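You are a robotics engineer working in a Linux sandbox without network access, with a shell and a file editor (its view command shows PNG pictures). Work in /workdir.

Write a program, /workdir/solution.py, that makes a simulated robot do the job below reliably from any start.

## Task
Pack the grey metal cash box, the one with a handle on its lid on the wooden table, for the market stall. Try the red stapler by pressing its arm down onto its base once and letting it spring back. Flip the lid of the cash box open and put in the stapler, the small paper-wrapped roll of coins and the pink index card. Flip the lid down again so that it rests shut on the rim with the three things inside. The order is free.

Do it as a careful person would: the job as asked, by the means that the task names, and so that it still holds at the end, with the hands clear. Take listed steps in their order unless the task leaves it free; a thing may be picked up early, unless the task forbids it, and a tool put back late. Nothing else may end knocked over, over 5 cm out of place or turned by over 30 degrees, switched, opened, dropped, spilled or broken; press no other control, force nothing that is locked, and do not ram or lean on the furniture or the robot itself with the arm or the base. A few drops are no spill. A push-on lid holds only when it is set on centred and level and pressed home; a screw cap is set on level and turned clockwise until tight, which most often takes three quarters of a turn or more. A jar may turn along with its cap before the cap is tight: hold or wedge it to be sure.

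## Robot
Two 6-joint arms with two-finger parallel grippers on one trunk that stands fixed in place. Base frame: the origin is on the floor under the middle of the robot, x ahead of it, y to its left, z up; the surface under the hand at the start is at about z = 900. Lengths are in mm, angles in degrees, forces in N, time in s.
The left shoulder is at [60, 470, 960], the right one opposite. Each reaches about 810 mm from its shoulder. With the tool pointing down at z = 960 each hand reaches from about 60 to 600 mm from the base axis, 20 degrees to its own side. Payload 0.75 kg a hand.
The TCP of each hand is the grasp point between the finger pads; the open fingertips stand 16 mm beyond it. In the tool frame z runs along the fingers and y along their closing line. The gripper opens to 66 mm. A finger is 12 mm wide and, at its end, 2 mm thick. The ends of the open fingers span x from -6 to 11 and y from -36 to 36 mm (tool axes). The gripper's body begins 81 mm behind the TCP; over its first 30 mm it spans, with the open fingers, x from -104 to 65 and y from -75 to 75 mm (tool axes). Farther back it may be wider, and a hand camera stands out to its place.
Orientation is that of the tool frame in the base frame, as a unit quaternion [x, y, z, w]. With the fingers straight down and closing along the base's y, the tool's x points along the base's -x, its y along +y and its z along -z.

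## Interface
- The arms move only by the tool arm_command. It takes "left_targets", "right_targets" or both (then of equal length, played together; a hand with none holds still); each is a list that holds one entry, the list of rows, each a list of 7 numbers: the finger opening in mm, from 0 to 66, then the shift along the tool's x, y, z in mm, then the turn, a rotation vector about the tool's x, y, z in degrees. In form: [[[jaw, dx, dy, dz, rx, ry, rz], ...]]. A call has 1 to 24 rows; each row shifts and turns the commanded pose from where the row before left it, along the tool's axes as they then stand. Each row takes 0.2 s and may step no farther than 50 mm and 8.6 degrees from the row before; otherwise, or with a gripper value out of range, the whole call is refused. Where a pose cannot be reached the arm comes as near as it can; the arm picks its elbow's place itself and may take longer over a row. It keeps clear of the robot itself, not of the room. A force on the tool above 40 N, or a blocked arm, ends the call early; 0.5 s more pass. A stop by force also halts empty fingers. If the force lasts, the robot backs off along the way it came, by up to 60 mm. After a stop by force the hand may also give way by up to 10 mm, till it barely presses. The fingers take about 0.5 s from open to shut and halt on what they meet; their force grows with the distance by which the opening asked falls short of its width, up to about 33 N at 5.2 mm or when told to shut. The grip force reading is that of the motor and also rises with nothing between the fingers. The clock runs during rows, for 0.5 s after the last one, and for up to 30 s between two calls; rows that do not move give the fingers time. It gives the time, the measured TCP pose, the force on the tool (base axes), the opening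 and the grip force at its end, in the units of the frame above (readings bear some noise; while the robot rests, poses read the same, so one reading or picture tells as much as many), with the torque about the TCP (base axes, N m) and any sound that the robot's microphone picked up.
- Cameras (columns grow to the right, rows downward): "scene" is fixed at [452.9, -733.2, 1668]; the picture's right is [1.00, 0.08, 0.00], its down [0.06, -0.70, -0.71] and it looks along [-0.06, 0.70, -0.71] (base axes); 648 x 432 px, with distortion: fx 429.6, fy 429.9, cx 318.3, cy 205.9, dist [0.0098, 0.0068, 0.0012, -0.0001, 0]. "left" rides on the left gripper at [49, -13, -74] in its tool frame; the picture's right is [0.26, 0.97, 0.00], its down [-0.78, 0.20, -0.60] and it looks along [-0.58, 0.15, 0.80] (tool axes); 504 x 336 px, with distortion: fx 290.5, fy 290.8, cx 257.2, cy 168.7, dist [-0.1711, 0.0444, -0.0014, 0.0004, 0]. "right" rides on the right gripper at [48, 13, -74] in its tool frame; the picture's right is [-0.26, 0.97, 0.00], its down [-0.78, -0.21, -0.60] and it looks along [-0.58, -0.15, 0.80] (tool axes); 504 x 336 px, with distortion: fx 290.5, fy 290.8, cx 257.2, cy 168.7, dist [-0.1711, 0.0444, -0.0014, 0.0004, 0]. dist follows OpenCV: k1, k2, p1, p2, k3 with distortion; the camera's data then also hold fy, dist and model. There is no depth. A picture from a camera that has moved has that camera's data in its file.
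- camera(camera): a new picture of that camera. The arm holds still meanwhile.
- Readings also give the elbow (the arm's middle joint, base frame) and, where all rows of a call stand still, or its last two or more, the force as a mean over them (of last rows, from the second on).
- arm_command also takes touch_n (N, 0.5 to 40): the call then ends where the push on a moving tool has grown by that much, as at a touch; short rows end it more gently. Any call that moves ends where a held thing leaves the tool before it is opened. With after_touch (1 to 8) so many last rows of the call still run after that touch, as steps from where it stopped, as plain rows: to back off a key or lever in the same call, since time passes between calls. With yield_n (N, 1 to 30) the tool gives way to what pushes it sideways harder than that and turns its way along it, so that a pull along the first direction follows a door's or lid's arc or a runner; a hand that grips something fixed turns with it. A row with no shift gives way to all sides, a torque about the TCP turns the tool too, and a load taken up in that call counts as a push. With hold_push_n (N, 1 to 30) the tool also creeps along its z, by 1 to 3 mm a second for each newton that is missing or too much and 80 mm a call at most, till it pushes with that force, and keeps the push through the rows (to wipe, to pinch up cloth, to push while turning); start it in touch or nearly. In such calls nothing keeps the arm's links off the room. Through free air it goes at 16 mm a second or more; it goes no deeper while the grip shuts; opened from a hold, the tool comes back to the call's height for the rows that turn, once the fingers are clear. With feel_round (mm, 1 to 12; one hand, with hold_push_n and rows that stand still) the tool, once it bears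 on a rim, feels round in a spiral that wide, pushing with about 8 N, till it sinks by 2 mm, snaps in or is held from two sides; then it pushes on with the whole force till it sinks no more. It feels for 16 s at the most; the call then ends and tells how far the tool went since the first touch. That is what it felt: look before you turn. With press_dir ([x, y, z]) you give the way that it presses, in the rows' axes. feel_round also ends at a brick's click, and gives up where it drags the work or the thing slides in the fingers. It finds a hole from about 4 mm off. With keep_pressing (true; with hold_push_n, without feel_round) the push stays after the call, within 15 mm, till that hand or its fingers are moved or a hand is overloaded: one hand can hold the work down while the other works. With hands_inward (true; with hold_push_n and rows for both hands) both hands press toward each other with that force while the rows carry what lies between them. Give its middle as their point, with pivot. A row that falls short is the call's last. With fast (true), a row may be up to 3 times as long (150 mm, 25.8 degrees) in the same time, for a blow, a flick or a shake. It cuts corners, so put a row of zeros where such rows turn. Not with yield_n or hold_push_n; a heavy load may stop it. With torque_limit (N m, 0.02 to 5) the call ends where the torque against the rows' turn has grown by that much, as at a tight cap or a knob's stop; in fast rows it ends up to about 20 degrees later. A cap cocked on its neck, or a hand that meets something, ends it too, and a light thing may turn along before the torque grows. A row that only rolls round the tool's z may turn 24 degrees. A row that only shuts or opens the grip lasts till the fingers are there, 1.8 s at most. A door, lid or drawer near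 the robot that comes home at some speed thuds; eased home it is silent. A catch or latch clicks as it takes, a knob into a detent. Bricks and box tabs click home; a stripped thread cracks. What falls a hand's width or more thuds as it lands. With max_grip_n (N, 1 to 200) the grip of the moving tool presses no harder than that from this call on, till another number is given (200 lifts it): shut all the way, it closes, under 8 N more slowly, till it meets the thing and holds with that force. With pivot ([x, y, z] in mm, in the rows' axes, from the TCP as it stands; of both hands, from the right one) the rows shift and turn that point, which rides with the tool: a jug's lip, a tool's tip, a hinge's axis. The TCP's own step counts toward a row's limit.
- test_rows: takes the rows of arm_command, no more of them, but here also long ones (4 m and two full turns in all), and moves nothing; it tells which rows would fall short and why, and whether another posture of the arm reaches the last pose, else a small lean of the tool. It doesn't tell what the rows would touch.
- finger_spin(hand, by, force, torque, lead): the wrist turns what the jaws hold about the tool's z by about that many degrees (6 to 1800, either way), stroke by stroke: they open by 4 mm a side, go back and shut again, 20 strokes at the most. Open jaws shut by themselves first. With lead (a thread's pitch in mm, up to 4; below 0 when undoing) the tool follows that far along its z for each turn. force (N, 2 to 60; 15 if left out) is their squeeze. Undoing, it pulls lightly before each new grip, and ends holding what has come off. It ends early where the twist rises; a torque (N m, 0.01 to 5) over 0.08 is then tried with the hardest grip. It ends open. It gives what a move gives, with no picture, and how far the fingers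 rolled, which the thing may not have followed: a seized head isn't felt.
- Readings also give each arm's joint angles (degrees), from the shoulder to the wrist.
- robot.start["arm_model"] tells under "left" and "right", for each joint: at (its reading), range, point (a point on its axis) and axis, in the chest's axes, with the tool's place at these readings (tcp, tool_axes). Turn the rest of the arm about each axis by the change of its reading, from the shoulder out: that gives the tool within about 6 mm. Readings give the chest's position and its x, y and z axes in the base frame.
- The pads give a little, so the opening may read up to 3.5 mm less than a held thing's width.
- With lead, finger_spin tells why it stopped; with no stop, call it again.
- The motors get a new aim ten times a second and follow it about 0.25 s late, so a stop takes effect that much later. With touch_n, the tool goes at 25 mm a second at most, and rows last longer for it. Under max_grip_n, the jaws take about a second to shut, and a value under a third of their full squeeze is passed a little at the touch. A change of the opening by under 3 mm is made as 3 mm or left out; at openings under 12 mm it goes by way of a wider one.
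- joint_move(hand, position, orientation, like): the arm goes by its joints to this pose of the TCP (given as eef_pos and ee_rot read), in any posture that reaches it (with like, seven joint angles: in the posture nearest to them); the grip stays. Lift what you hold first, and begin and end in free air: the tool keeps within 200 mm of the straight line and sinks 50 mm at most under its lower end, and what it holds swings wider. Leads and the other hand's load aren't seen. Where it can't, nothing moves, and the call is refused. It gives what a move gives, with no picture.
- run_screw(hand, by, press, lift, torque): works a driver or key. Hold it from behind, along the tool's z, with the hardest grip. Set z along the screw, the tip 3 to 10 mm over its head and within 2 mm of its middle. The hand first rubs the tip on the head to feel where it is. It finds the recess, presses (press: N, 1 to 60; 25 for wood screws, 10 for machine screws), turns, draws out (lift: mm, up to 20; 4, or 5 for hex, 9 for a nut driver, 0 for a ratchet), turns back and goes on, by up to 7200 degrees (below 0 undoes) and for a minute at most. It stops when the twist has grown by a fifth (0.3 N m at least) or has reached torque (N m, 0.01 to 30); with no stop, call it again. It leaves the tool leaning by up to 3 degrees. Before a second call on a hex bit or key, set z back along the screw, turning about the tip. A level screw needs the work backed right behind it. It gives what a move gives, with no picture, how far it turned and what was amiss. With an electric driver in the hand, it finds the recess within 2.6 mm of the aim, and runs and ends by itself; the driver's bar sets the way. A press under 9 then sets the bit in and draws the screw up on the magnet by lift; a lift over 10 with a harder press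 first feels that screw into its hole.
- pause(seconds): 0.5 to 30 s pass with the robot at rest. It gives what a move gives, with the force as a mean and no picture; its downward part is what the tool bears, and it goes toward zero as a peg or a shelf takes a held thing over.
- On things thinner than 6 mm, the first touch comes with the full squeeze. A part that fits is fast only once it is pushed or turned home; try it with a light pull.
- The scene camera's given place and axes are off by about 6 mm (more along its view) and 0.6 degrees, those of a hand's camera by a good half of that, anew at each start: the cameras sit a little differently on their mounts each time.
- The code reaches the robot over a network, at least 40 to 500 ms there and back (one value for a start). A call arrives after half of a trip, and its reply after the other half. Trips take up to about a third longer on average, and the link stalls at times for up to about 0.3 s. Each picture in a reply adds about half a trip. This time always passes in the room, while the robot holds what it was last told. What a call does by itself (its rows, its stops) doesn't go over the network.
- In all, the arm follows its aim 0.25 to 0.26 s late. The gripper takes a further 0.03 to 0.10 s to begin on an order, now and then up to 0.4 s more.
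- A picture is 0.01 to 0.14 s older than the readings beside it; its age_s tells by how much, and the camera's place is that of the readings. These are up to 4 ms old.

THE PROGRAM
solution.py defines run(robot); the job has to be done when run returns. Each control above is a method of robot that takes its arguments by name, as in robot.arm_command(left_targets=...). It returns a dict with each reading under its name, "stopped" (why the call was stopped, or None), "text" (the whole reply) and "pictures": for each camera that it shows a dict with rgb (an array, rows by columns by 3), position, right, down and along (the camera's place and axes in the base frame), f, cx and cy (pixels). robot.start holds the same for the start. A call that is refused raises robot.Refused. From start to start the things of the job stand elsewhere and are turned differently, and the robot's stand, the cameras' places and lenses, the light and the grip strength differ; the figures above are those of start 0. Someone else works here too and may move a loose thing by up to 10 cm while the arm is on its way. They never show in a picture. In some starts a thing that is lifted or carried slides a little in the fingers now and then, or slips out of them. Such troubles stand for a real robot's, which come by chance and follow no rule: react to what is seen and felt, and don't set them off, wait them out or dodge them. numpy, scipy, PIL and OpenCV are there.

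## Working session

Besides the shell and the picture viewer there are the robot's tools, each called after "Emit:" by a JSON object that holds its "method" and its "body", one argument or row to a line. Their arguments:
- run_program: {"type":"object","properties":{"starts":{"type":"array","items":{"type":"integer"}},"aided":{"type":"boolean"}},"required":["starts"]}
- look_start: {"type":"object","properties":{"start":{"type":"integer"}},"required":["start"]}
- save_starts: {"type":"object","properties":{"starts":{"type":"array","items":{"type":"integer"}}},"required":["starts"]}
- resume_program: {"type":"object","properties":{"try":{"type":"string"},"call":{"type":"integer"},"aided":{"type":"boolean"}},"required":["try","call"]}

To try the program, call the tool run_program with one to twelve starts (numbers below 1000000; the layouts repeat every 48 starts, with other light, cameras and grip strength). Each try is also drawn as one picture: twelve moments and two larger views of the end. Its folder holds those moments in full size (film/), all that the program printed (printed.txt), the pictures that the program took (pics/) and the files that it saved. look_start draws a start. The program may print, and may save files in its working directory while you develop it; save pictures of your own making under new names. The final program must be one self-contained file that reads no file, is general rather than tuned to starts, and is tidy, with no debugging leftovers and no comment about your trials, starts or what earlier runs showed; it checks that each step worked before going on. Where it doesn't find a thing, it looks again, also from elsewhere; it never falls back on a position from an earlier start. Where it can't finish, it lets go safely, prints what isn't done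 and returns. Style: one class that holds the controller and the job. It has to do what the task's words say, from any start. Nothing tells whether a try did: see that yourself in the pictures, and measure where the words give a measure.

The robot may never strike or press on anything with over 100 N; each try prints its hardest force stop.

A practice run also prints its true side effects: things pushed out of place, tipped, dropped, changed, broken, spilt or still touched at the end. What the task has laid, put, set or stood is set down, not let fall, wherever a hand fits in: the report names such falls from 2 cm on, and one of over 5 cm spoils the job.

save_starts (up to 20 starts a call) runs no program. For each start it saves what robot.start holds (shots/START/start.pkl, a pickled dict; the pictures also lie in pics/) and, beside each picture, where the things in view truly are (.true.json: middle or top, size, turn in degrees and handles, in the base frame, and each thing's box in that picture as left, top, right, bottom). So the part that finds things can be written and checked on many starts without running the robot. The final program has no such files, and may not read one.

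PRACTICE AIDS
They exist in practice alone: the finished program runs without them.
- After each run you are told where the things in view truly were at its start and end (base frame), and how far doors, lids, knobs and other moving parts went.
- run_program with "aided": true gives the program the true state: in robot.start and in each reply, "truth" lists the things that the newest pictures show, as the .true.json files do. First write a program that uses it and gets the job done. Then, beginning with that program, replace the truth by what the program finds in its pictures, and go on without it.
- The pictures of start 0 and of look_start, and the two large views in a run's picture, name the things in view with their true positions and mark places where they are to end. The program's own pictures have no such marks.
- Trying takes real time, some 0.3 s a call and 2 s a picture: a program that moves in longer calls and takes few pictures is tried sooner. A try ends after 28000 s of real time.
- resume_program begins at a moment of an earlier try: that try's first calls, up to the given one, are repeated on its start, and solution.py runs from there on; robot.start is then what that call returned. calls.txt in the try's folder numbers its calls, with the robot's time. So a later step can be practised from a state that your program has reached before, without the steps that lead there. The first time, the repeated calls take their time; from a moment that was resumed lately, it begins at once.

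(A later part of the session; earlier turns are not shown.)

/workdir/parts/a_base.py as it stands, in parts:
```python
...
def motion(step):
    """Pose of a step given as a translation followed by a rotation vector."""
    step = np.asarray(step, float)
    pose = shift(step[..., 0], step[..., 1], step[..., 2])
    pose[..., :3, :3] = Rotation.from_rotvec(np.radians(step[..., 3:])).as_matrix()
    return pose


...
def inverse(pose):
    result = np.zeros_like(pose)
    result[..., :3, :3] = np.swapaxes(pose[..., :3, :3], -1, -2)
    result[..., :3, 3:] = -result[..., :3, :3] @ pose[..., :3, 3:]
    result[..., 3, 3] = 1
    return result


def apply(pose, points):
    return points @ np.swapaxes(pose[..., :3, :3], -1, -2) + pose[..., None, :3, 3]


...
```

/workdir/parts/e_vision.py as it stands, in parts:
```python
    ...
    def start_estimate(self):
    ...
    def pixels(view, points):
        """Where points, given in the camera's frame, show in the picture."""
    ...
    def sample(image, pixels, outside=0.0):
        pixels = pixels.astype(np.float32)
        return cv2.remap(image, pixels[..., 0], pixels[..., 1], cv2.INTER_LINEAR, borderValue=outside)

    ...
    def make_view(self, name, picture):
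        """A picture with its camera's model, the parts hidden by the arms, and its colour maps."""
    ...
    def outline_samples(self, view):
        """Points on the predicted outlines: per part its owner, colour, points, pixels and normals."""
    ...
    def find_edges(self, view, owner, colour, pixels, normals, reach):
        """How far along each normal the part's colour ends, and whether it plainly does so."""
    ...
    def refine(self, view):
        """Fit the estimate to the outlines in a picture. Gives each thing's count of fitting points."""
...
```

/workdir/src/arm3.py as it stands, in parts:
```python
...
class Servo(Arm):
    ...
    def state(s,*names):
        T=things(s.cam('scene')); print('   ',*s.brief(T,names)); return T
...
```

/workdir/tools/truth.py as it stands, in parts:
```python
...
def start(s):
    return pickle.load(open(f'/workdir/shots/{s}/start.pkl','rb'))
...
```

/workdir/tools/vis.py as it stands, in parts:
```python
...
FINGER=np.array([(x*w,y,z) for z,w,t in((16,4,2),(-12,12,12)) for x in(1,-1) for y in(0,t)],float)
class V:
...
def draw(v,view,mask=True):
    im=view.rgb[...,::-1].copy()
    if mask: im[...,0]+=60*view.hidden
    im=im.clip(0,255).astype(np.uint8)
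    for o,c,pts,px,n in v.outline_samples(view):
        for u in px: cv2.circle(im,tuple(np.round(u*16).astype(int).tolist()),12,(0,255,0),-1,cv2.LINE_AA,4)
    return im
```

```bash
cd /workdir; cat src/kin.py src/arm3.py exp/e8.py; cat tools/truth.py tools/t_scene.py tools/mm.py; python3 tools/truth.py | head -60
```

```text
import time, json, pickle
import numpy as np, cv2
from scipy.spatial.transform import Rotation as Rot
np.set_printoptions(precision=1, suppress=True, linewidth=200)
def unit(v):
    v=np.asarray(v,float); return v/np.linalg.norm(v)
def frame(z,y):
    z=unit(z); y=np.asarray(y,float); y=unit(y-z*(y@z)); return np.column_stack([np.cross(y,z),y,z])
def quat(R): return Rot.from_matrix(R).as_quat().tolist()
def mat(q): return Rot.from_quat(q).as_matrix()
L1,L2,L3,BEND=305.9,300.0,199.7,np.arctan2(60,300)
SH={'left':np.array([60,470,960.]),'right':np.array([60,-470,960.])}
SG={'left':np.array([-1,1,1,-1,1,-1.]),'right':np.ones(6)}
LO=np.radians([-175,-104,2,-175,-105,-175]);HI=np.radians([175,70,178,175,126,175])
def rz(a): c,s=np.cos(a),np.sin(a); return np.array([[c,-s,0],[s,c,0],[0,0,1]])
def ry(a): c,s=np.cos(a),np.sin(a); return np.array([[c,0,s],[0,1,0],[-s,0,c]])
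def rx(a): c,s=np.cos(a),np.sin(a); return np.array([[1,0,0],[0,c,-s],[0,s,c]])
def fk(h,q,full=False):
    A=rz(q[0]); E=SH[h]+A@ry(q[1]+BEND)[:,2]*L1; F=A@ry(q[1]+q[2]); W=E+F[:,2]*L2
    G=F@rz(q[3]); R=G@ry(q[4])@rz(q[5]); p=W+R[:,2]*L3
    if full: return p,R,np.array([SH[h],SH[h],E,W,W,W]),np.array([[0,0,1],A[:,1],A[:,1],F[:,2],G[:,1],R[:,2]])
    return p,R
def jac(h,q):
    p,R,P,A=fk(h,q,True); return np.vstack([np.cross(A,p-P).T,A.T])
def ik(h,p,R,near=None):
    W=p-L3*R[:,2]-SH[h]; a=np.arctan2(W[1],W[0]); r=np.hypot(W[0],W[1]); d=np.hypot(r,W[2])
    c=(d*d-L1*L1-L2*L2)/(2*L1*L2)
    if abs(c)>1: return None
    e=np.arccos(c); u=np.arctan2(r,W[2])-np.arctan2(L2*np.sin(e),L1+L2*c)
    M=(rz(a)@ry(u+e)).T@R
    q=np.array([a,u-BEND,e+BEND,np.arctan2(M[1,2],M[0,2]),np.arccos(np.clip(M[2,2],-1,1)),np.arctan2(M[2,1],-M[2,0])])
    if near is not None:
        q2=q.copy(); q2[3]-=np.pi*np.sign(q[3]); q2[5]-=np.pi*np.sign(q[5]); q2[4]*=-1
        if np.abs(q2-near).sum()<np.abs(q-near).sum(): q=q2
    return q
def qread(r,h): return np.radians(np.delete(r[h+'_joint angles'],2))*SG[h]
def like(h,q): return np.insert(np.degrees(q)*SG[h],2,0).tolist()
def pose(r,h): return np.array(r[h+'_eef_pos']),mat(r[h+'_ee_rot'])
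def rotvec(R): return Rot.from_matrix(R).as_rotvec()
def rv(v): return Rot.from_rotvec(v).as_matrix()
def radial(h,p,tilt,roll=0,side=0):
    a=np.arctan2(p[1]-SH[h][1],p[0]-SH[h][0])
    return rz(a+np.radians(side))@ry(np.pi-np.radians(tilt))@rz(np.radians(roll))
class Arm:
    def __init__(s,robot,h,log):
        s.robot,s.h,s.log=robot,h,log; s.r=robot.start; s.jaw=66
        s.p,s.R=pose(s.r,h); s.q=ik(h,s.p,s.R)
    def rec(s,tag,r,**k):
        s.r=r; s.log.append(dict(tag=tag,h=s.h,r=r,p=s.p.copy(),R=s.R.copy(),**k)); return r
    def jm(s,p,R,q=None):
        p=np.array(p,float)
        if q is None: q=ik(s.h,p,R)
        r=s.robot.joint_move(hand=s.h,position=p.tolist(),orientation=quat(R),like=like(s.h,q))
        s.p,s.R,s.q=p,R,q; return s.rec('jm',r)
    def rows(s,poses,jaw=None,tag='rows',hold=0,**k):
        if jaw is not None: s.jaw=jaw
        rows=[]
        for p,R in poses:
            rows.append([s.jaw,*(s.R.T@(p-s.p)),*np.degrees(rotvec(s.R.T@R))]); s.p,s.R=np.array(p,float),R
        rows+=[[s.jaw,0,0,0,0,0,0]]*hold
        for i in range(0,len(rows),24):
            r=s.robot.arm_command(**{s.h+'_targets':[[[float(x) for x in w] for w in rows[i:i+24]]]},**k)
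            if r['stopped']:
                if 'measured one' in r['stopped']: s.p,s.R=pose(r,s.h)
                break
        q=ik(s.h,s.p,s.R,s.q)
        if q is not None: s.q=q
        return s.rec(tag,r)
    def line(s,p,R=None,step=30,ang=6,**k):
        R=s.R if R is None else R; p=np.array(p,float); w=rotvec(s.R.T@R)
        n=int(max(np.linalg.norm(p-s.p)/step,np.degrees(np.linalg.norm(w))/ang))+1
        return s.rows([(s.p+(p-s.p)*t,s.R@rv(w*t)) for t in np.arange(1,n+1)/n],**k)
    def joint(s,q,step=35,ang=7,**k):
        n=1
        while True:
            P=[fk(s.h,s.q+(q-s.q)*t) for t in np.arange(n+1)/n]
            if all(np.linalg.norm(a[0]-b[0])<step and np.degrees(np.linalg.norm(rotvec(a[1].T@b[1])))<ang for a,b in zip(P,P[1:])): break
            n+=1
        r=s.rows(P[1:],**k); s.q=q.copy(); return r
    def cam(s,name=None):
        r=s.robot.camera(camera=name or s.h); s.log.append(dict(tag='cam',h=s.h,cam=name or s.h,r=r,last={k:v for k,v in s.r.items() if k!='pictures'})); return r
    def show(s,tag=''):
        r,h=s.r,s.h; p,R=pose(r,h)
        print(tag,'t',r['time'],'p',p,'err',p-s.p,'rot',np.degrees(rotvec(R@s.R.T)),'F',r[h+'_ft_force'],'T',r[h+'_torque'],'w',r[h+'_grip_width'],r[h+'_grasp_force'],r['stopped'],[ (k,r[k]) for k in r if not k.startswith(('left_','right_','chest','right j','left j')) and k not in('time','stopped','text','truth','pictures')])
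def things(r): return {t['name']:t for t in r['truth']}
def watchdog(seconds=1200):
    import faulthandler; faulthandler.dump_traceback_later(seconds, exit=True)
CAL3={'left':(np.radians([-1.35,0.92,-1.56,4.18,0.17,0.05]),np.radians([0,0,.26,0,-.77,0])),'right':(np.radians([0.56,0.38,-0.56,-1.93,-0.16,2.86]),np.radians([0,0,.17,0,0,0]))}
def grav(h,q):
    p,R,P,A=fk(h,q,True); E,W=P[2],P[3]; S=P[0]
    masses=[(0.8,(S+E)/2,1),(0.8,(E+W)/2,2),(0.25,W,3),(0.8,W+R[:,2]*85,5)]
    return np.array([sum(m*9.81e-3*np.cross(c-P[j],[0,0,-1])@A[j] for m,c,k in masses if j<=k) for j in range(6)])
class Servo(Arm):
    def __init__(s,robot,h,log,cal):
        Arm.__init__(s,robot,h,log); s.cal=cal; s.jm([300,SH[h][1],1160],mat([0,1,0,0])); s.dir=np.ones(6); s.bias=np.zeros((2,6)); s.goal=s.now()
    def off(s,q): return s.cal[0]+s.cal[1]*grav(s.h,q)
    def enc(s): return ik(s.h,*pose(s.r,s.h),qread(s.r,s.h))
    def now(s): q=s.enc(); return q+s.off(q)
    def true(s): return fk(s.h,s.now())
    def lag(s,q,d):
        g=grav(s.h,q); w=np.array([.15,.1+.1*abs(g[1]),.1+.07*abs(g[2]),.2,.25,.2]); m=np.array([0,.14*g[1],.1*g[2],0,0,0])
        return np.radians(m-w*d)+np.where(d>0,s.bias[0],s.bias[1])
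    def send(s,C,**k):
        poses=[]; last=(s.p,s.R)
        for c in C:
            p,R=fk(s.h,c); w=rotvec(last[1].T@R); n=int(max(np.linalg.norm(p-last[0])/48,np.degrees(np.linalg.norm(w))/8.3))+1
            poses+=[(last[0]+(p-last[0])*t,last[1]@rv(w*t)) for t in np.arange(1,n+1)/n]; last=(p,R)
        s.c=C[-1]; return s.rows(poses,**k)
    def joints(s,Q,learn=True,**k):
        start=s.now(); C=[]; ref=s.goal.copy() if not learn else start.copy()
        for q in Q:
            mv=abs(q-ref)>np.radians([.12,.15,.2,.35,.35,.6]); s.dir=np.where(mv,np.sign(q-ref),s.dir); ref=np.where(mv|((q-ref)*s.dir>0),q,ref)
            C.append(q-s.off(q)-s.lag(q,s.dir))
        r=s.send(C,**k); s.goal=Q[-1]; s.log[-1].update(goal=Q[-1],dir=s.dir.copy(),qc=C[-1],start=start,now=s.now())
        if learn and not r['stopped']:
            e=np.clip(s.now()-Q[-1],-.015,.015); e=np.where(e*s.dir<0,.8*e,.4*e)
            s.bias[0]+=e*(s.dir>0); s.bias[1]+=e*(s.dir<0)
        return r
    def path(s,poses,**k):
        Q=[];q=s.goal
        for p,R in poses:
            q=ik(s.h,np.array(p,float),R,q)
            if q is None or (q<LO).any() or (q>HI).any(): raise RuntimeError('unreachable %s %s'%(p,q))
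            Q.append(q)
        return s.joints(Q,**k)
    def ts(s,n): 
        t=np.arange(1,n+1)/n; return np.r_[t[:-1],1-.5/n,1-.2/n,1] if n>1 else np.array([.6,1])
    def to(s,p,R=None,step=20,ang=5,**k):
        p0,R0=fk(s.h,s.goal); R=R0 if R is None else R; p=np.array(p,float); w=rotvec(R0.T@R)
        n=int(max(np.linalg.norm(p-p0)/step,np.degrees(np.linalg.norm(w))/ang))+1
        return s.path([(p0+(p-p0)*t,R0@rv(w*t)) for t in s.ts(n)],**k)
    def by(s,d,**k): return s.to(fk(s.h,s.goal)[0]+d,**k)
    def swing(s,p,R,**k):
        q=ik(s.h,np.array(p,float),R); q0=s.goal
        if q is None or (q<LO).any() or (q>HI).any(): raise RuntimeError('unreachable %s %s'%(p,q))
        for n in range(1,99):
            P=[fk(s.h,q0+(q-q0)*t) for t in np.arange(n+1)/n]
            if all(np.linalg.norm(a[0]-b[0])<35 and np.degrees(np.linalg.norm(rotvec(a[1].T@b[1])))<7 for a,b in zip(P,P[1:])): break
        return s.joints([q0+(q-q0)*t for t in s.ts(n)],**k)
    def settle(s,tol=1.5,n=3):
        for _ in range(n):
            if np.linalg.norm(s.true()[0]-fk(s.h,s.goal)[0])<tol: break
            s.joints([s.goal,s.goal])
    def grip(s,w,**k): return s.rows([],jaw=w,hold=2,**k)
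    def say(s,tag='',*names):
        r,h=s.r,s.h; p,R=s.true(); P,RR=fk(h,s.goal); T=things(r) if 'truth' in r else {}
        print(tag,'t',r['time'],'p',p,'e',p-P,'F',np.round(r[h+'_ft_force']).astype(int),'w',r[h+'_grip_width'],r[h+'_grasp_force'],(r['stopped'] or '')[:60],*[ (k,r[k]) for k in r if not k.startswith(('left_','right_','chest','right j','left j')) and k not in('time','stopped','text','truth','pictures') and not k.startswith('stop')],*s.brief(T,names))
    def brief(s,T,names): return [(n[-5:],T[n]['now']) if 'now' in T[n] else (n[:5],*T[n]['centre'],T[n]['yaw'],T[n]['tilt']) for n in names if n in T]
    def state(s,*names):
        T=things(s.cam('scene')); print('   ',*s.brief(T,names)); return T
def camview(h,pos,along,up=(0,0,1),flip=False):
    s=1 if h=='right' else -1
    C=np.column_stack([[-.26*s,.97,0],[-.78,-.21*s,-.6],[-.58,-.15*s,.8]]);U,_,V=np.linalg.svd(C);C=U@V
    W=frame(along,np.array(up)*(-1 if flip else 1)); R=W@C.T
    return np.array(pos)-R@[48,13*s,-74],R
def aim(az,tilt,roll=0): return rz(np.radians(az))@ry(np.pi-np.radians(tilt))@rz(np.radians(roll))
def run(robot):
    watchdog(2000)
    log=[]; L=('cash box lid','cash box'); K='coin roll'; C='index card'; S='stapler'
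    try:
        A=Servo(robot,'right',log,CAL3['right']); B=Servo(robot,'left',log,CAL3['left'])
        for pos,al in (([470,-200,1130],[.4,.5,-1]),([430,-80,1080],[1,0,-.5]),([520,-150,1150],[.1,.2,-1])):
            A.swing(*camview('right',pos,al,up=(-1,-.5,1)if al[2]<-.9 else (0,0,1))); A.cam()
        A.cam('scene')
        # coin
        R=aim(0,25); g=np.array([449,-129,912.5])-R[:,2]*11; R=R@rz(np.pi/2)
        A.swing(g-R[:,2]*70,R,jaw=34); A.to(g-R[:,2]*20); A.settle(); A.to(g,step=8); A.say('at coin',K); A.grip(0); A.say('grip',K)
        A.by([-10,0,80]); A.say('lift',K); R2=aim(10,25,90); A.to([560,-150,1010],R2); A.to([560,-150,935]); A.say('in',K)
        for i in range(4): A.by([0,0,-4],learn=False); A.say('down',K)
        A.grip(36); A.say('open',K); A.by([-20,0,100]); A.say('out',K); A.swing([300,-400,1160],mat([0,1,0,0])); A.state(K,C)
        # card
        T=things(A.r); c=np.array(T[C]['centre'],float); R=frame([0,0,-1],rz(np.radians(118))[:,0])
        B.swing(c+[20,10,120],R,jaw=44); B.to(c+[20,10,25]); B.settle(); B.by([0,0,-14],learn=False,step=4); B.say('press')
        B.to([382,200,911],frame([0,0,-1],rz(np.radians(100))[:,0]),learn=False,step=8); B.say('drag',C); B.by([0,0,120]); B.say('up',C)
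        T=things(B.r); c=np.array(T[C]['centre'],float); a=rz(np.radians(T[C]['yaw']))[:,0]; tip=c-a*(63.5-20); R=aim(-5,70,90); print(tip)
        sg=np.sign(R[2,1]); g=tip-16*R[:,2]+sg*R[:,1]*8
        B.swing(g+[-40,0,120],aim(-5,50,90),jaw=30); B.to(g-R[:,2]*45,R); B.settle(); B.say('pre',C); B.cam(); B.cam('scene')
        B.to(g,step=8); B.say('at',C); B.grip(0); B.say('pinch',C); B.cam(); B.cam('scene')
        B.by([-10,0,30],step=8); B.say('lift',C); B.by([0,0,110]); B.say('lift',C); T=B.state(C); p,R=B.true(); o=R.T@(np.array(T[C]['centre'])-p); print('in hand',o); B.cam()
        R2=aim(-62,55,90); B.to(np.array([567,-70,1040])-R2@o,R2); B.say('over',C); B.cam('scene')
        for z in (975,955,947,941,936):
            B.to(np.array([567,-70,z])-R2@o); B.say('lower',C)
        B.cam('scene'); B.grip(12); B.say('open',C); B.by(-R2[:,2]*12); B.say('back',C); B.by(-R2[:,2]*25); B.say('back',C); B.by([0,0,120]); B.say('out',C)
        # stapler
        R=frame([.1,0,-1],rz(np.radians(-2))[:,1]); g=np.array([422,93,935.])
        B.swing(g+[0,0,110],R,jaw=56); B.cam('scene'); B.to(g+[0,0,25]); B.settle(); B.to(g); B.grip(0); B.say('grip',S,'stapler arm'); B.by([0,0,40]); B.say('lift',S,'stapler arm'); B.cam(); B.cam('scene')
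        R2=rz(np.radians(-40))@R; B.to([400,40,975],R2); B.to([400,40,941]); B.say('low',S); B.by([0,0,-8],learn=False,step=4); B.say('low',S); B.grip(56); B.by([0,0,100]); B.say('left',S,'stapler arm')
        B.swing([300,470,1160],mat([0,1,0,0])); B.state(S,C,K)
        # shut
        T=B.state(*L); piv=np.array(T['cash box lid']['pivot'],float); piv[1]-=75
        def hook(th,rad,up,el,az=10,jaw=40):
            R=aim(az,90-el,-90); tip=piv+ry(np.radians(th))@[-rad,0,up]
            s=np.sign(R[2,1]); return tip-16*R[:,2]+s*R[:,1]*jaw/2,R
        A.swing(*hook(105,150,-60,15),jaw=40); A.settle(); A.cam(); A.cam('scene'); A.to(*hook(105,150,13,15)); A.say('in',*L); A.grip(0); A.say('pinch',*L)
        for th in (98,90,80,70):
            A.to(*hook(th,171,13,max(th-90,-8),jaw=0),learn=False); A.say('pull%d'%th,*L)
        A.to(*hook(68,160,8,0,jaw=30),jaw=30,learn=False); A.say('loose',*L)
        for th,rad,up in ((55,158,0),(30,158,-3),(12,160,-3),(5,162,-3),(2.5,165,-3)):
            A.to(*hook(th,rad,up,25,jaw=50),jaw=50,learn=False); A.say('down%d'%th,*L)
        A.to(*hook(1,180,-3,25,jaw=50),learn=False,step=4); A.say('off',*L); A.by([-40,0,20]); A.say('off',*L); A.by([0,0,100]); A.cam('scene')
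    finally:
        pickle.dump(log,open('log.pkl','wb'))
import json,pickle,numpy as np
def truth(s):
    T={}
    for c in ['scene','left','right']:
        for t in json.load(open(f'/workdir/shots/{s}/pics/000_{c}.true.json'))['things']:
            T.setdefault(t['name'],t)
    return T
def start(s):
    return pickle.load(open(f'/workdir/shots/{s}/start.pkl','rb'))
if __name__=='__main__':
  for s in range(48):
    T=truth(s); d=start(s)
    f=lambda n:'%4d %4d %4d'%(*T[n]['centre'][:2],T[n]['yaw']) if n in T else 'None'
    sc=T.get('postal scale',{}).get('centre')
    print('%2d'%s,'box',f('cash box'),'|stap',f('stapler'),'|coin',f('coin roll'),'|card',f('index card'),'|stamp',f('rubber stamp'),'|scale',sc and sc[:2], 'cam',d['pictures']['scene']['position'].round().astype(int), T['cash box']['size'], T['cash box']['foot_top_z'][0])
from vis import *
for s in range(48):
    r=start(s);T=truth(s);v=V(r);t0=time.time();view=v.make_view('scene',r['pictures']['scene']);out='%2d'%s
    for n in v.things:
        p,sc=v.search(n,[view]); e=err(p,T,n,360 if n==STAPLER else 180); bad=np.hypot(*e[:2])>30 or abs(wrapped(e[2],180))>15
        out+=' | %s %.2f %s'%(n[:5],sc,('BAD' if bad else 'flp' if abs(e[2])>90 else '   '))+'%3d'%min(np.hypot(*e[:2]),999)
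    print(out,'%.1f'%(time.time()-t0))
import sys,cv2,numpy as np,os
def mm(files,out='/workdir/view/v.png',cols=3,scale=1.0):
    ims=[]
    for f in files:
        im=cv2.imread(f) if isinstance(f,str) else f
        im=cv2.resize(im,(int(648*scale),int(432*scale)),interpolation=cv2.INTER_CUBIC)
        if isinstance(f,str): cv2.putText(im,os.path.basename(f)[:-4],(3,14),0,0.5,(0,255,255),1)
        ims.append(im)
    while len(ims)%cols: ims.append(np.zeros_like(ims[0]))
    cv2.imwrite(out,np.vstack([np.hstack(ims[i:i+cols]) for i in range(0,len(ims),cols)]))
if __name__=='__main__':
    mm(sys.argv[3:],cols=int(sys.argv[1]),scale=float(sys.argv[2]))
 0 box  549 -229 -177 |stap  382  -22  -33 |coin  319 -398  -97 |card  384  185  127 |stamp  350 -480   90 |scale [420.0, -710.0] cam [ 453 -733 1668] [250.0, 168.0, 53.0] 900.0
 1 box  492  -13  172 |stap  350  147  163 |coin  417 -268  -51 |card  331  347  110 |stamp  350 -281   90 |scale [420.0, -610.0] cam [ 406 -580 1822] [250.0, 168.0, 53.0] 900.0
 2 box  534   53    3 |stap  435  232   -9 |coin  361    6   94 |card  442  423   43 |stamp  400 -217   90 |scale [470.0, -560.0] cam [ 675 -634 1793] [250.0, 168.0, 53.0] 900.0
 3 box  560  -80  -90 |stap  421   94   -3 |coin  449 -129  -90 |card  460  256   44 |stamp  400 -330   90 |scale [470.0, -560.0] cam [-146  530 1652] [250.0, 168.0, 53.0] 900.0
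 4 box  591 -108 -162 |stap  412  144  143 |coin  365 -274  110 |card  352  322   11 |stamp  350 -380   90 |scale [420.0, -610.0] cam [  -5  527 1753] [250.0, 168.0, 53.0] 900.0
 5 box  636 -202  -87 |stap  485   57  -95 |coin  410 -199  -99 |card  422  261   91 |stamp  450 -382   90 |scale [520.0, -710.0] cam [ 352 -705 1721] [250.0, 168.0, 53.0] 900.0
 6 box  561  -69   -4 |stap  398  117  156 |coin  387 -292  -80 |card  402  276 -113 |stamp  400 -380   90 |scale [470.0, -610.0] cam [-142 -544 1617] [250.0, 168.0, 53.0] 900.0
 7 box  620 -119   -3 |stap  422  -54   89 |coin  384 -240  168 |card  395  235  -39 |stamp  400 -430   90 |scale [470.0, -660.0] cam [ 752 -574 1786] [250.0, 168.0, 53.0] 900.0
 8 box  553 -199   82 |stap  387   21 -119 |coin  392 -288  108 |card  400  140    0 |stamp  400 -430   90 |scale [470.0, -660.0] cam [ 202  543 1836] [250.0, 168.0, 53.0] 900.0
 9 box  594 -108  170 |stap  367   33  -87 |coin  347 -165  142 |card  392  183   -6 |stamp  350 -380   90 |scale [420.0, -610.0] cam [  78 -446 1850] [250.0, 168.0, 53.0] 900.0
10 box  569 -138    5 |stap  340  -29  -45 |coin  399 -308   81 |card  375  219   46 |stamp  350 -380   90 |scale [420.0, -610.0] cam [ 696 -735 1574] [250.0, 168.0, 53.0] 900.0
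11 box  547 -167  -86 |stap  395  -26   96 |coin  354 -207  -99 |card  409  217  117 |stamp  400 -430   90 |scale [470.0, -660.0] cam [-353 -644 1916] [250.0, 168.0, 53.0] 900.0
12 box  492 -119   90 |stap  352   99  132 |coin  357 -175  151 |card  383  277 -164 |stamp  350 -380   90 |scale [420.0, -710.0] cam [ -30 -644 1651] [250.0, 168.0, 53.0] 900.0
13 box  522 -211   79 |stap  469   67 -116 |coin  389 -213   90 |card  398  215  147 |stamp  400 -430   90 |scale [470.0, -660.0] cam [ 649 -742 1594] [250.0, 168.0, 53.0] 900.0
14 box  590 -195  180 |stap  449    4 -153 |coin  465 -320   10 |card  412  176    7 |stamp  400 -430   90 |scale [470.0, -660.0] cam [ 746 -538 1811] [250.0, 168.0, 53.0] 900.0
15 box  499 -247  -88 |stap  409   58 -154 |coin  357 -110  -44 |card  353  213  164 |stamp  350 -384   90 |scale [420.0, -710.0] cam [ 255 -857 2038] [250.0, 168.0, 53.0] 900.0
16 box  573 -196 -174 |stap  331  -24  -80 |coin  331 -316   98 |card  388  156  101 |stamp  350 -478   90 |scale [420.0, -810.0] cam [ 514 -758 1618] [250.0, 168.0, 53.0] 900.0
17 box  459   56   14 |stap  453  243  -20 |coin  427 -137   17 |card  417  398   22 |stamp  400 -217   90 |scale [470.0, -560.0] cam [ 651  518 1865] [250.0, 168.0, 53.0] 900.0
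18 box  439   65   91 |stap  345  272   39 |coin  422 -157  136 |card  355  416 -171 |stamp  350 -212   90 |scale [420.0, -560.0] cam [ 302 -568 1888] [250.0, 168.0, 53.0] 900.0
19 box  533 -168   95 |stap  377  114  166 |coin  374 -149 -136 |card  343  278    6 |stamp  350 -380   90 |scale [420.0, -610.0] cam [ 573 -724 1634] [250.0, 168.0, 53.0] 900.0
20 box  503  -76  -62 |stap  386  203  -10 |coin  321 -112   48 |card  355  314  157 |stamp  350 -274   90 |scale [420.0, -610.0] cam [ 517 -786 1557] [250.0, 168.0, 53.0] 900.0
21 box  556 -213 -176 |stap  389   -8   27 |coin  311 -271 -106 |card  340  125   77 |stamp  350 -481   90 |scale [420.0, -810.0] cam [-185 -415 1698] [250.0, 168.0, 53.0] 900.0
22 box  607 -278  173 |stap  367 -148  -70 |coin  358 -332  -96 |card  349   98    6 |stamp  350 -576   90 |scale None cam [ 558 -460 1848] [250.0, 168.0, 53.0] 900.0
23 box  603 -232  175 |stap  360 -134  -20 |coin  383 -332   73 |card  379  188  -91 |stamp  350 -480   90 |scale None cam [ 474 -585 1749] [250.0, 168.0, 53.0] 900.0
24 box  490  -78   -3 |stap  434  117  138 |coin  410 -239   27 |card  437  279  164 |stamp  400 -330   90 |scale [470.0, -560.0] cam [ 824  618 1651] [250.0, 168.0, 53.0] 900.0
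25 box  628 -207   78 |stap  508   29   -5 |coin  466 -213   85 |card  502  160  -74 |stamp  450 -468   90 |scale None cam [ 123 -536 1806] [250.0, 168.0, 53.0] 900.0
26 box  626 -173  -87 |stap  433   73  -76 |coin  479 -249   69 |card  525  286   93 |stamp  450 -380   90 |scale [520.0, -610.0] cam [ 397 -649 1788] [250.0, 168.0, 53.0] 900.0
27 box  577 -101  -77 |stap  403   33  -63 |coin  366 -122 -144 |card  445  198  -48 |stamp  400 -331   90 |scale [470.0, -660.0] cam [ -99 -445 1746] [250.0, 168.0, 53.0] 900.0
28 box  538  -70   12 |stap  470  134    0 |coin  497 -265   48 |card  462  225   10 |stamp  400 -316   90 |scale [470.0, -660.0] cam [ 106  510 1822] [250.0, 168.0, 53.0] 900.0
29 box  534 -126  -90 |stap  391  168  143 |coin  354  -83   95 |card  421  334 -126 |stamp  400 -271   90 |scale [470.0, -610.0] cam [-121 -580 1630] [250.0, 168.0, 53.0] 900.0
30 box  473 -134 -179 |stap  447   32   28 |coin  482 -281  157 |card  409  234  160 |stamp  400 -430   90 |scale [470.0, -660.0] cam [ 726 -625 1694] [250.0, 168.0, 53.0] 900.0
31 box  522 -134   91 |stap  352  -29 -128 |coin  316 -183 -151 |card  361  319 -148 |stamp  350 -380   90 |scale [420.0, -610.0] cam [ 206 -572 1810] [250.0, 168.0, 53.0] 900.0
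32 box  547  -50   11 |stap  363  146  -10 |coin  392 -229  111 |card  407  305  -34 |stamp  350 -330   90 |scale [420.0, -560.0] cam [ 222 -575 1812] [250.0, 168.0, 53.0] 900.0
33 box  593  -90   12 |stap  359    6   83 |coin  377 -124   76 |card  369  224 -117 |stamp  350 -364   90 |scale [420.0, -710.0] cam [ -92 -559 1651] [250.0, 168.0, 53.0] 900.0
34 box  523  -71   -4 |stap  323   39   70 |coin  321 -229 -159 |card  385  282   49 |stamp  350 -380   90 |scale [420.0, -610.0] cam [ -84  561 1688] [250.0, 168.0, 53.0] 900.0
35 box  626 -189    1 |stap  438  -10  -34 |coin  431 -183   49 |card  441  111  -12 |stamp  400 -424   90 |scale [470.0, -760.0] cam [ 649 -623 1787] [250.0, 168.0, 53.0] 900.0
36 box  400  -36  -20 |stap  381  167  153 |coin  422 -263 -140 |card  379  309   47 |stamp  350 -273   90 |scale [420.0, -610.0] cam [-224 -906 1803] [250.0, 168.0, 53.0] 900.0
37 box  545 -130   91 |stap  350   45  109 |coin  327 -241   23 |card  337  275   59 |stamp  350 -380   90 |scale [420.0, -610.0] cam [-128 -480 1720] [250.0, 168.0, 53.0] 900.0
38 box  561 -111  -16 |stap  364  107  -15 |coin  324 -178    6 |card  376  238  133 |stamp  350 -386   90 |scale [420.0, -710.0] cam [  -7 -598 1692] [250.0, 168.0, 53.0] 900.0
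39 box  519   54 -171 |stap  485  223    1 |coin  494 -145 -127 |card  445  318  -27 |stamp  450 -235   90 |scale [520.0, -560.0] cam [ 579  532 1858] [250.0, 168.0, 53.0] 900.0
40 box  505  -60  -90 |stap  374  111  -87 |coin  358  -24    2 |card  416  378  125 |stamp  350 -270   90 |scale [420.0, -610.0] cam [  25  680 1692] [250.0, 168.0, 53.0] 900.0
41 box  527  -86   92 |stap  396  196   -7 |coin  334  -13   47 |card  356  324 -121 |stamp  350 -272   90 |scale [420.0, -610.0] cam [-169  431 1727] [250.0, 168.0, 53.0] 900.0
42 box  471   20  175 |stap  358  213  -14 |coin  388 -133  147 |card  411  386  -19 |stamp  350 -280   90 |scale [420.0, -610.0] cam [ 341 -581 1887] [250.0, 168.0, 53.0] 900.0
43 box  527 -130  -94 |stap  358   64  100 |coin  328 -144  -51 |card  355  237  -39 |stamp  350 -377   90 |scale [420.0, -710.0] cam [-242  675 1999] [250.0, 168.0, 53.0] 900.0
44 box  642 -208  -95 |stap  491  132  -51 |coin  484 -138   84 |card  508  272   88 |stamp  450 -382   90 |scale [520.0, -710.0] cam [ 350 -641 1796] [250.0, 168.0, 53.0] 900.0
45 box  615 -111   18 |stap  363   39  135 |coin  332 -297 -140 |card  407  243   20 |stamp  350 -377   90 |scale [420.0, -710.0] cam [ 595 -783 1586] [250.0, 168.0, 53.0] 900.0
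46 box  560   -4 -157 |stap  420  172    0 |coin  370 -171  -71 |card  418  277 -127 |stamp  350 -278   90 |scale [420.0, -610.0] cam [-130  388 1751] [250.0, 168.0, 53.0] 900.0
47 box  602 -211  174 |stap  330  -49   79 |coin  372 -366  -36 |card  356  181  149 |stamp  350 -480   90 |scale None cam [ 538 -710 2127] [250.0, 168.0, 53.0] 900.0
```

View /workdir/start0/pics/000_scene.png

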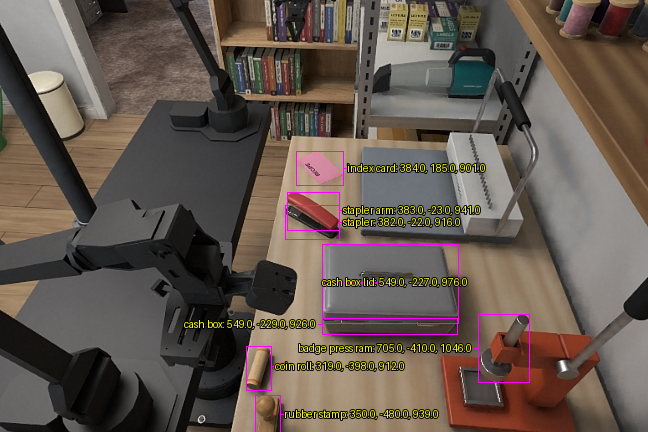

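```bash
cd /workdir; ls runs runs/012_start3/pics | head -80; python3 tools/mm.py 4 0.7 $(ls runs/012_start3/pics/*.png | grep -v scene | head -12)
```

```text
runs:
002_start1
005_start10
006_start3
007_start40
007_start6
008_start3
009_start3
010_start3
011_start3
012_start3

runs/012_start3/pics:
132_right.json
132_right.png
135_right.json
135_right.png
139_right.json
139_right.png
140_scene.json
140_scene.png
160_scene.json
160_scene.png
174_left.json
174_left.png
175_scene.json
175_scene.png
178_left.json
178_left.png
179_scene.json
179_scene.png
182_scene.json
182_scene.png
183_left.json
183_left.png
185_scene.json
185_scene.png
191_scene.json
191_scene.png
199_scene.json
199_scene.png
205_left.json
205_left.png
206_scene.json
206_scene.png
214_scene.json
214_scene.png
215_scene.json
215_scene.png
217_right.json
217_right.png
218_scene.json
218_scene.png
235_scene.json
235_scene.png
```

View /workdir/view/v.png

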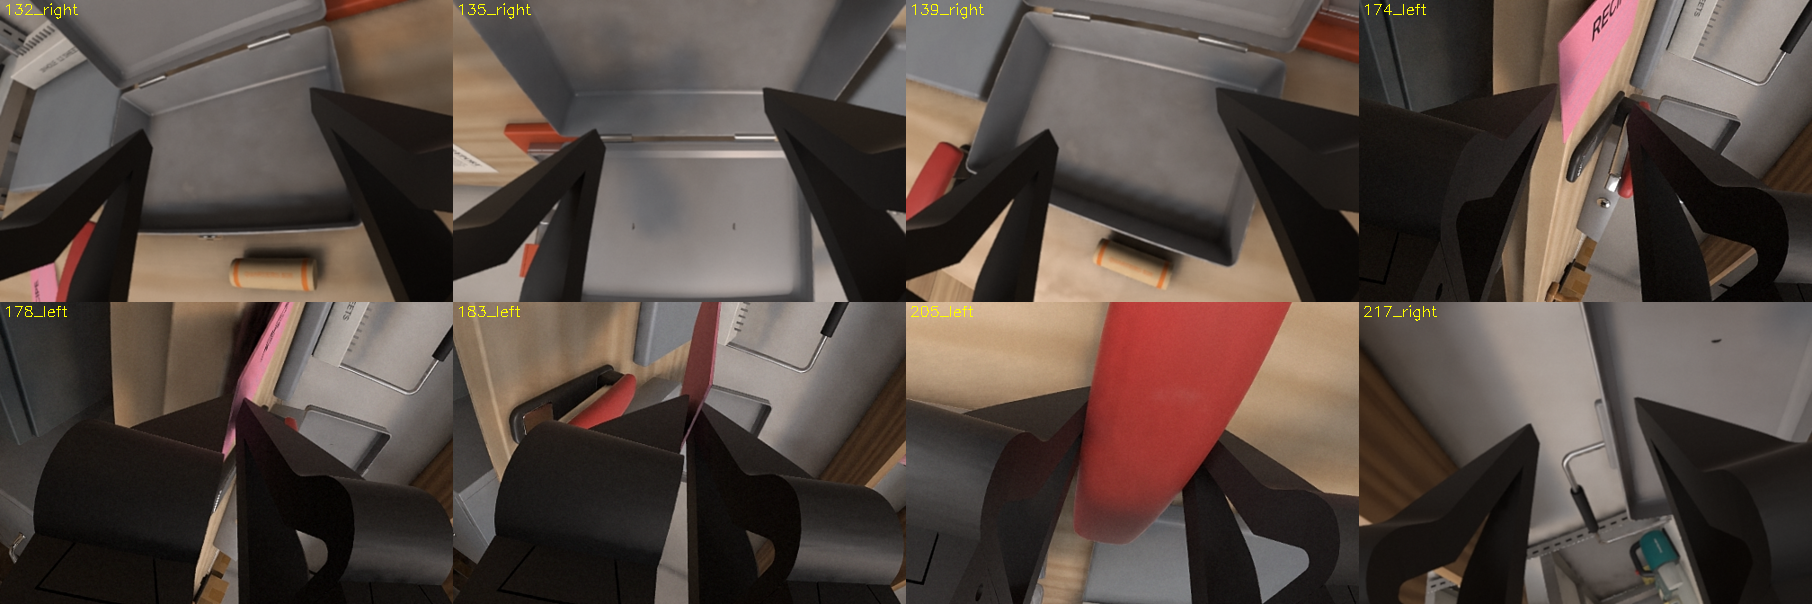

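```bash
cd /workdir; cat > tools/t_finger.py <<'E'
from vis import *
from mm import mm
out=[]
for h in('right','left'):
    acc=[]
    for s in range(48):
        r=start(s); v=V(r); view=v.make_view(h,r['pictures'][h])
        if s==0: print(h,view.mount.round(3),r[h+'_grip_width']); M=view.mount
        g=np.stack(np.meshgrid(np.linspace(-.6,.6,720),np.linspace(-.4,.4,480)),-1); P=np.dstack([g,np.ones(g.shape[:2])])*100
        acc.append(v.sample(view.rgb,v.pixels(view,P)))
    im=np.median(acc,0)[...,::-1]*1.5
    im=im.clip(0,255).astype(np.uint8).copy()
    for side in(1,-1):
        F=(FINGER+[0,33,0])*[1,side,1]; c=apply(inverse(M),F); u=c[:,:2]/c[:,2:]*600+[360,240]
        for a in u: cv2.circle(im,tuple(np.round(a).astype(int).tolist()),2,(0,255,0),-1)
    out+= [im,acc[3][...,::-1].clip(0,255).astype(np.uint8)]
cv2.imwrite('/workdir/view/v.png',np.vstack([np.hstack(out[:2]),np.hstack(out[2:])]))
E
cd tools; python3 t_finger.py
```

```text
right [[ -0.3  -0.8  -0.6  48.9]
 [  1.   -0.2  -0.2  12.1]
 [  0.   -0.6   0.8 -73.5]
 [  0.    0.    0.    1. ]] 65.9
left [[  0.3  -0.8  -0.6  47.9]
 [  1.    0.2   0.2 -12.8]
 [  0.   -0.6   0.8 -74.4]
 [  0.    0.    0.    1. ]] 65.9
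```

View /workdir/view/v.png

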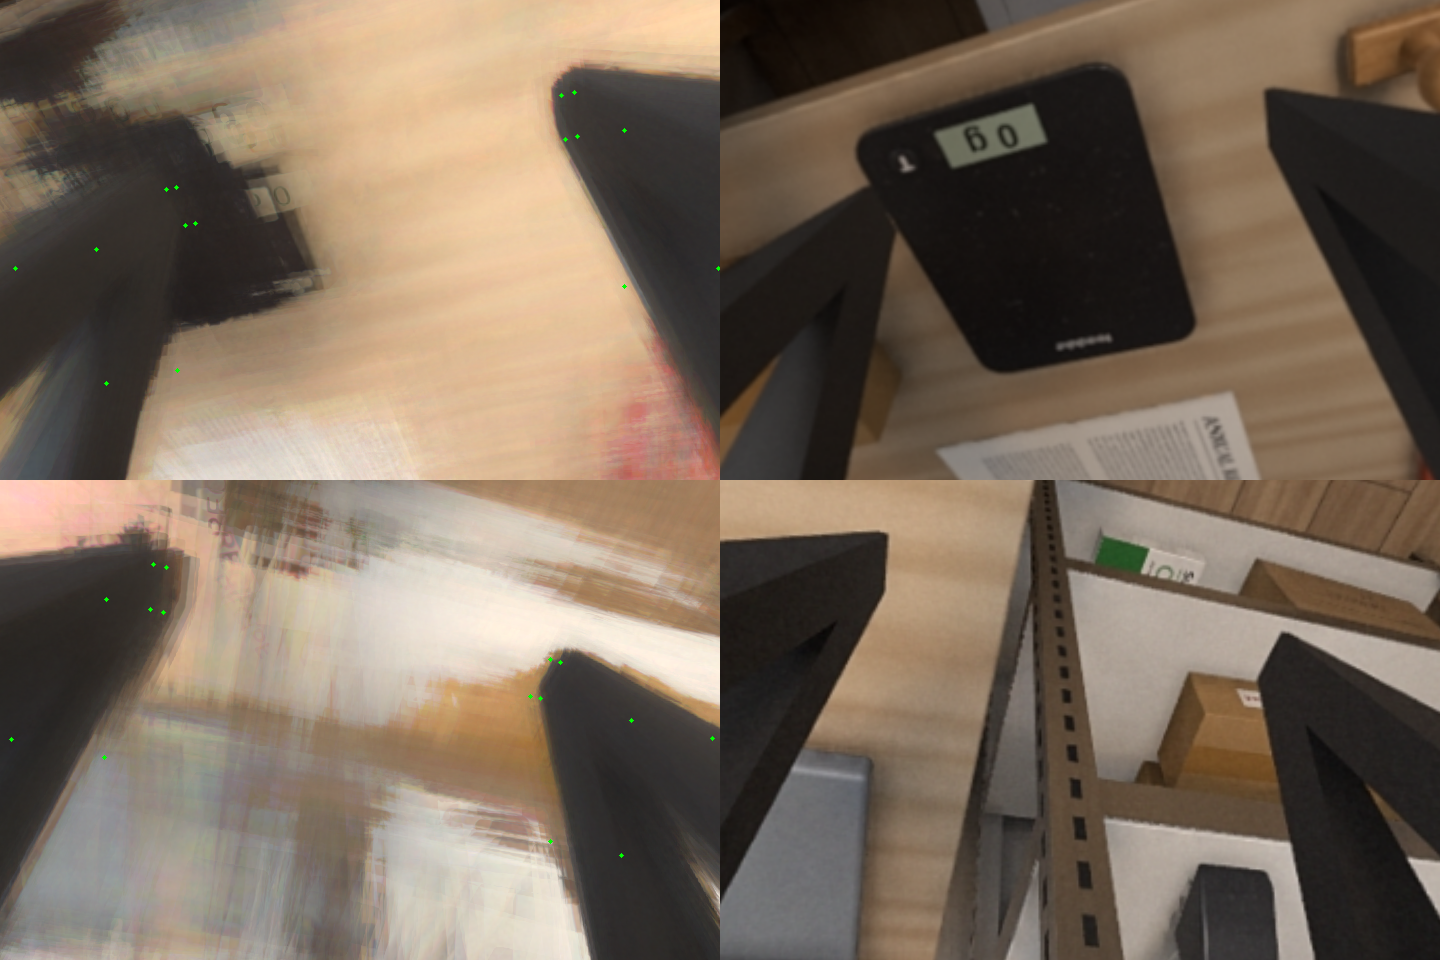

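```bash
cd /workdir; cat > tools/t_finger2.py <<'E'
import vis
from vis import *
from scipy.optimize import least_squares
def shape(p):
    a,zt,dy,b,c,t,t0=p
    return np.array([(x*w,y+dy,z) for z,w,y in((zt,a,0),(zt,a,t0),(-8,b,0),(-8,c,t)) for x in(1,-1)],float)
p=np.array([6,16,0,12,12,12,2.])
views=[]
for h in('right','left'):
    for s in range(48):
        r=start(s); v=V(r); views.append((v,v.make_view(h,r['pictures'][h]),r))
M=np.array([w.mount[:3,3] for v,w,r in views]); print(M[:48].mean(0),M[:48].std(0),M[48:].mean(0),M[48:].std(0))
for it in range(5):
    vis.FINGER[:]=shape(p); data=[]
    for v,w,r in views:
        v.start_estimate(); n=v.refine(w).get(None,0)
        S=v.outline_samples(w); tot=sum(len(s[2]) for s in S)
        if n<0.6*tot: continue
        E=[]
        for o,c,pts,px,nr in S:
            m,ok=v.find_edges(w,o,c,px,nr,np.full(len(px),3.)); E.append((np.sign(pts[0,1]),(px+nr*m[:,None])[ok]))
        data.append((v,w,E,v.state[v.slots[w.name,'mount']].copy()))
    def res(p,m,v,w,E):
        out=[]
        for side,e in E:
            F=(shape(p)+[0,w.jaw/2,0])*[1,side,1]; c=apply(inverse(w.mount@motion(m)),F)
            und=cv2.undistortPoints(((e-w.centre)/w.focal).reshape(-1,1,2),np.eye(3),w.distortion)[:,0]*290 if len(e) else np.zeros((0,2))
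            u=c[:,:2]/c[:,2:]*290; H=u[cv2.convexHull(u.astype(np.float32),returnPoints=False)[:,0]]; T=np.roll(H,-1,0)-H; N=T[:,::-1]*[1,-1]/np.linalg.norm(T,axis=1)[:,None]
            out.append((und@N.T-(H*N).sum(1)).max(1))
        return np.r_[np.concatenate(out),m/[2,2,2,.35,.35,.35]]
    A=np.zeros((7,7));B=np.zeros(7);ms=[];rr=[]
    for v,w,E,m in data:
        m=least_squares(lambda m:res(p,m,v,w,E),m,loss='soft_l1').x; ms.append(m)
        r0=res(p,m,v,w,E); rr.append(np.median(abs(r0))); W=1/np.sqrt(1+r0**2)
        Jm=np.array([(res(p,m+d*1e-3,v,w,E)-r0)/1e-3 for d in np.eye(6)]).T*W[:,None]; Jp=np.array([(res(p+d*1e-3,m,v,w,E)-r0)/1e-3 for d in np.eye(7)]).T*W[:,None]
        P=np.eye(len(r0))-Jm@np.linalg.pinv(Jm); A+=Jp.T@P@Jp; B+=Jp.T@P@(r0*W)
    p=p-np.linalg.solve(A+np.eye(7)*3,B)
    print(len(data),np.round(p,2).tolist(),'res %.2f'%np.median(rr),np.mean(ms,0).round(2).tolist(),np.std(ms,0).round(2).tolist())
ims=[cv2.resize(draw(v,w,False)[60:240,80:440],None,fx=2,fy=2) for v,w,r in views[0:96:12]]
cv2.imwrite('/workdir/view/v.png',np.vstack([np.hstack(ims[i:i+2]) for i in range(0,6,2)]))
E
cd tools; time python3 t_finger2.py
```

```text
[ 48.8  12.1 -73.5] [0.2 0.2 0.3] [ 47.7 -12.8 -74.3] [0.3 0.2 0.4]
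0 [6.0, 16.0, 0.0, 12.0, 12.0, 12.0, 2.0] res nan nan nan
0 [6.0, 16.0, 0.0, 12.0, 12.0, 12.0, 2.0] res nan nan nan
0 [6.0, 16.0, 0.0, 12.0, 12.0, 12.0, 2.0] res nan nan nan
0 [6.0, 16.0, 0.0, 12.0, 12.0, 12.0, 2.0] res nan nan nan
0 [6.0, 16.0, 0.0, 12.0, 12.0, 12.0, 2.0] res nan nan nan
numpy/_core/fromnumeric.py:3860: RuntimeWarning: Mean of empty slice.
  return _methods._mean(a, axis=axis, dtype=dtype,
numpy/_core/_methods.py:144: RuntimeWarning: invalid value encountered in scalar divide
  ret = ret.dtype.type(ret / rcount)
numpy/_core/_methods.py:222: RuntimeWarning: Degrees of freedom <= 0 for slice
  ret = _var(a, axis=axis, dtype=dtype, out=out, ddof=ddof,
numpy/_core/_methods.py:180: RuntimeWarning: invalid value encountered in divide
  arrmean = um.true_divide(arrmean, div, out=arrmean,
numpy/_core/_methods.py:214: RuntimeWarning: invalid value encountered in scalar divide
  ret = ret.dtype.type(ret / rcount)

real	0m20.555s
user	0m23.143s
sys	0m1.641s
```

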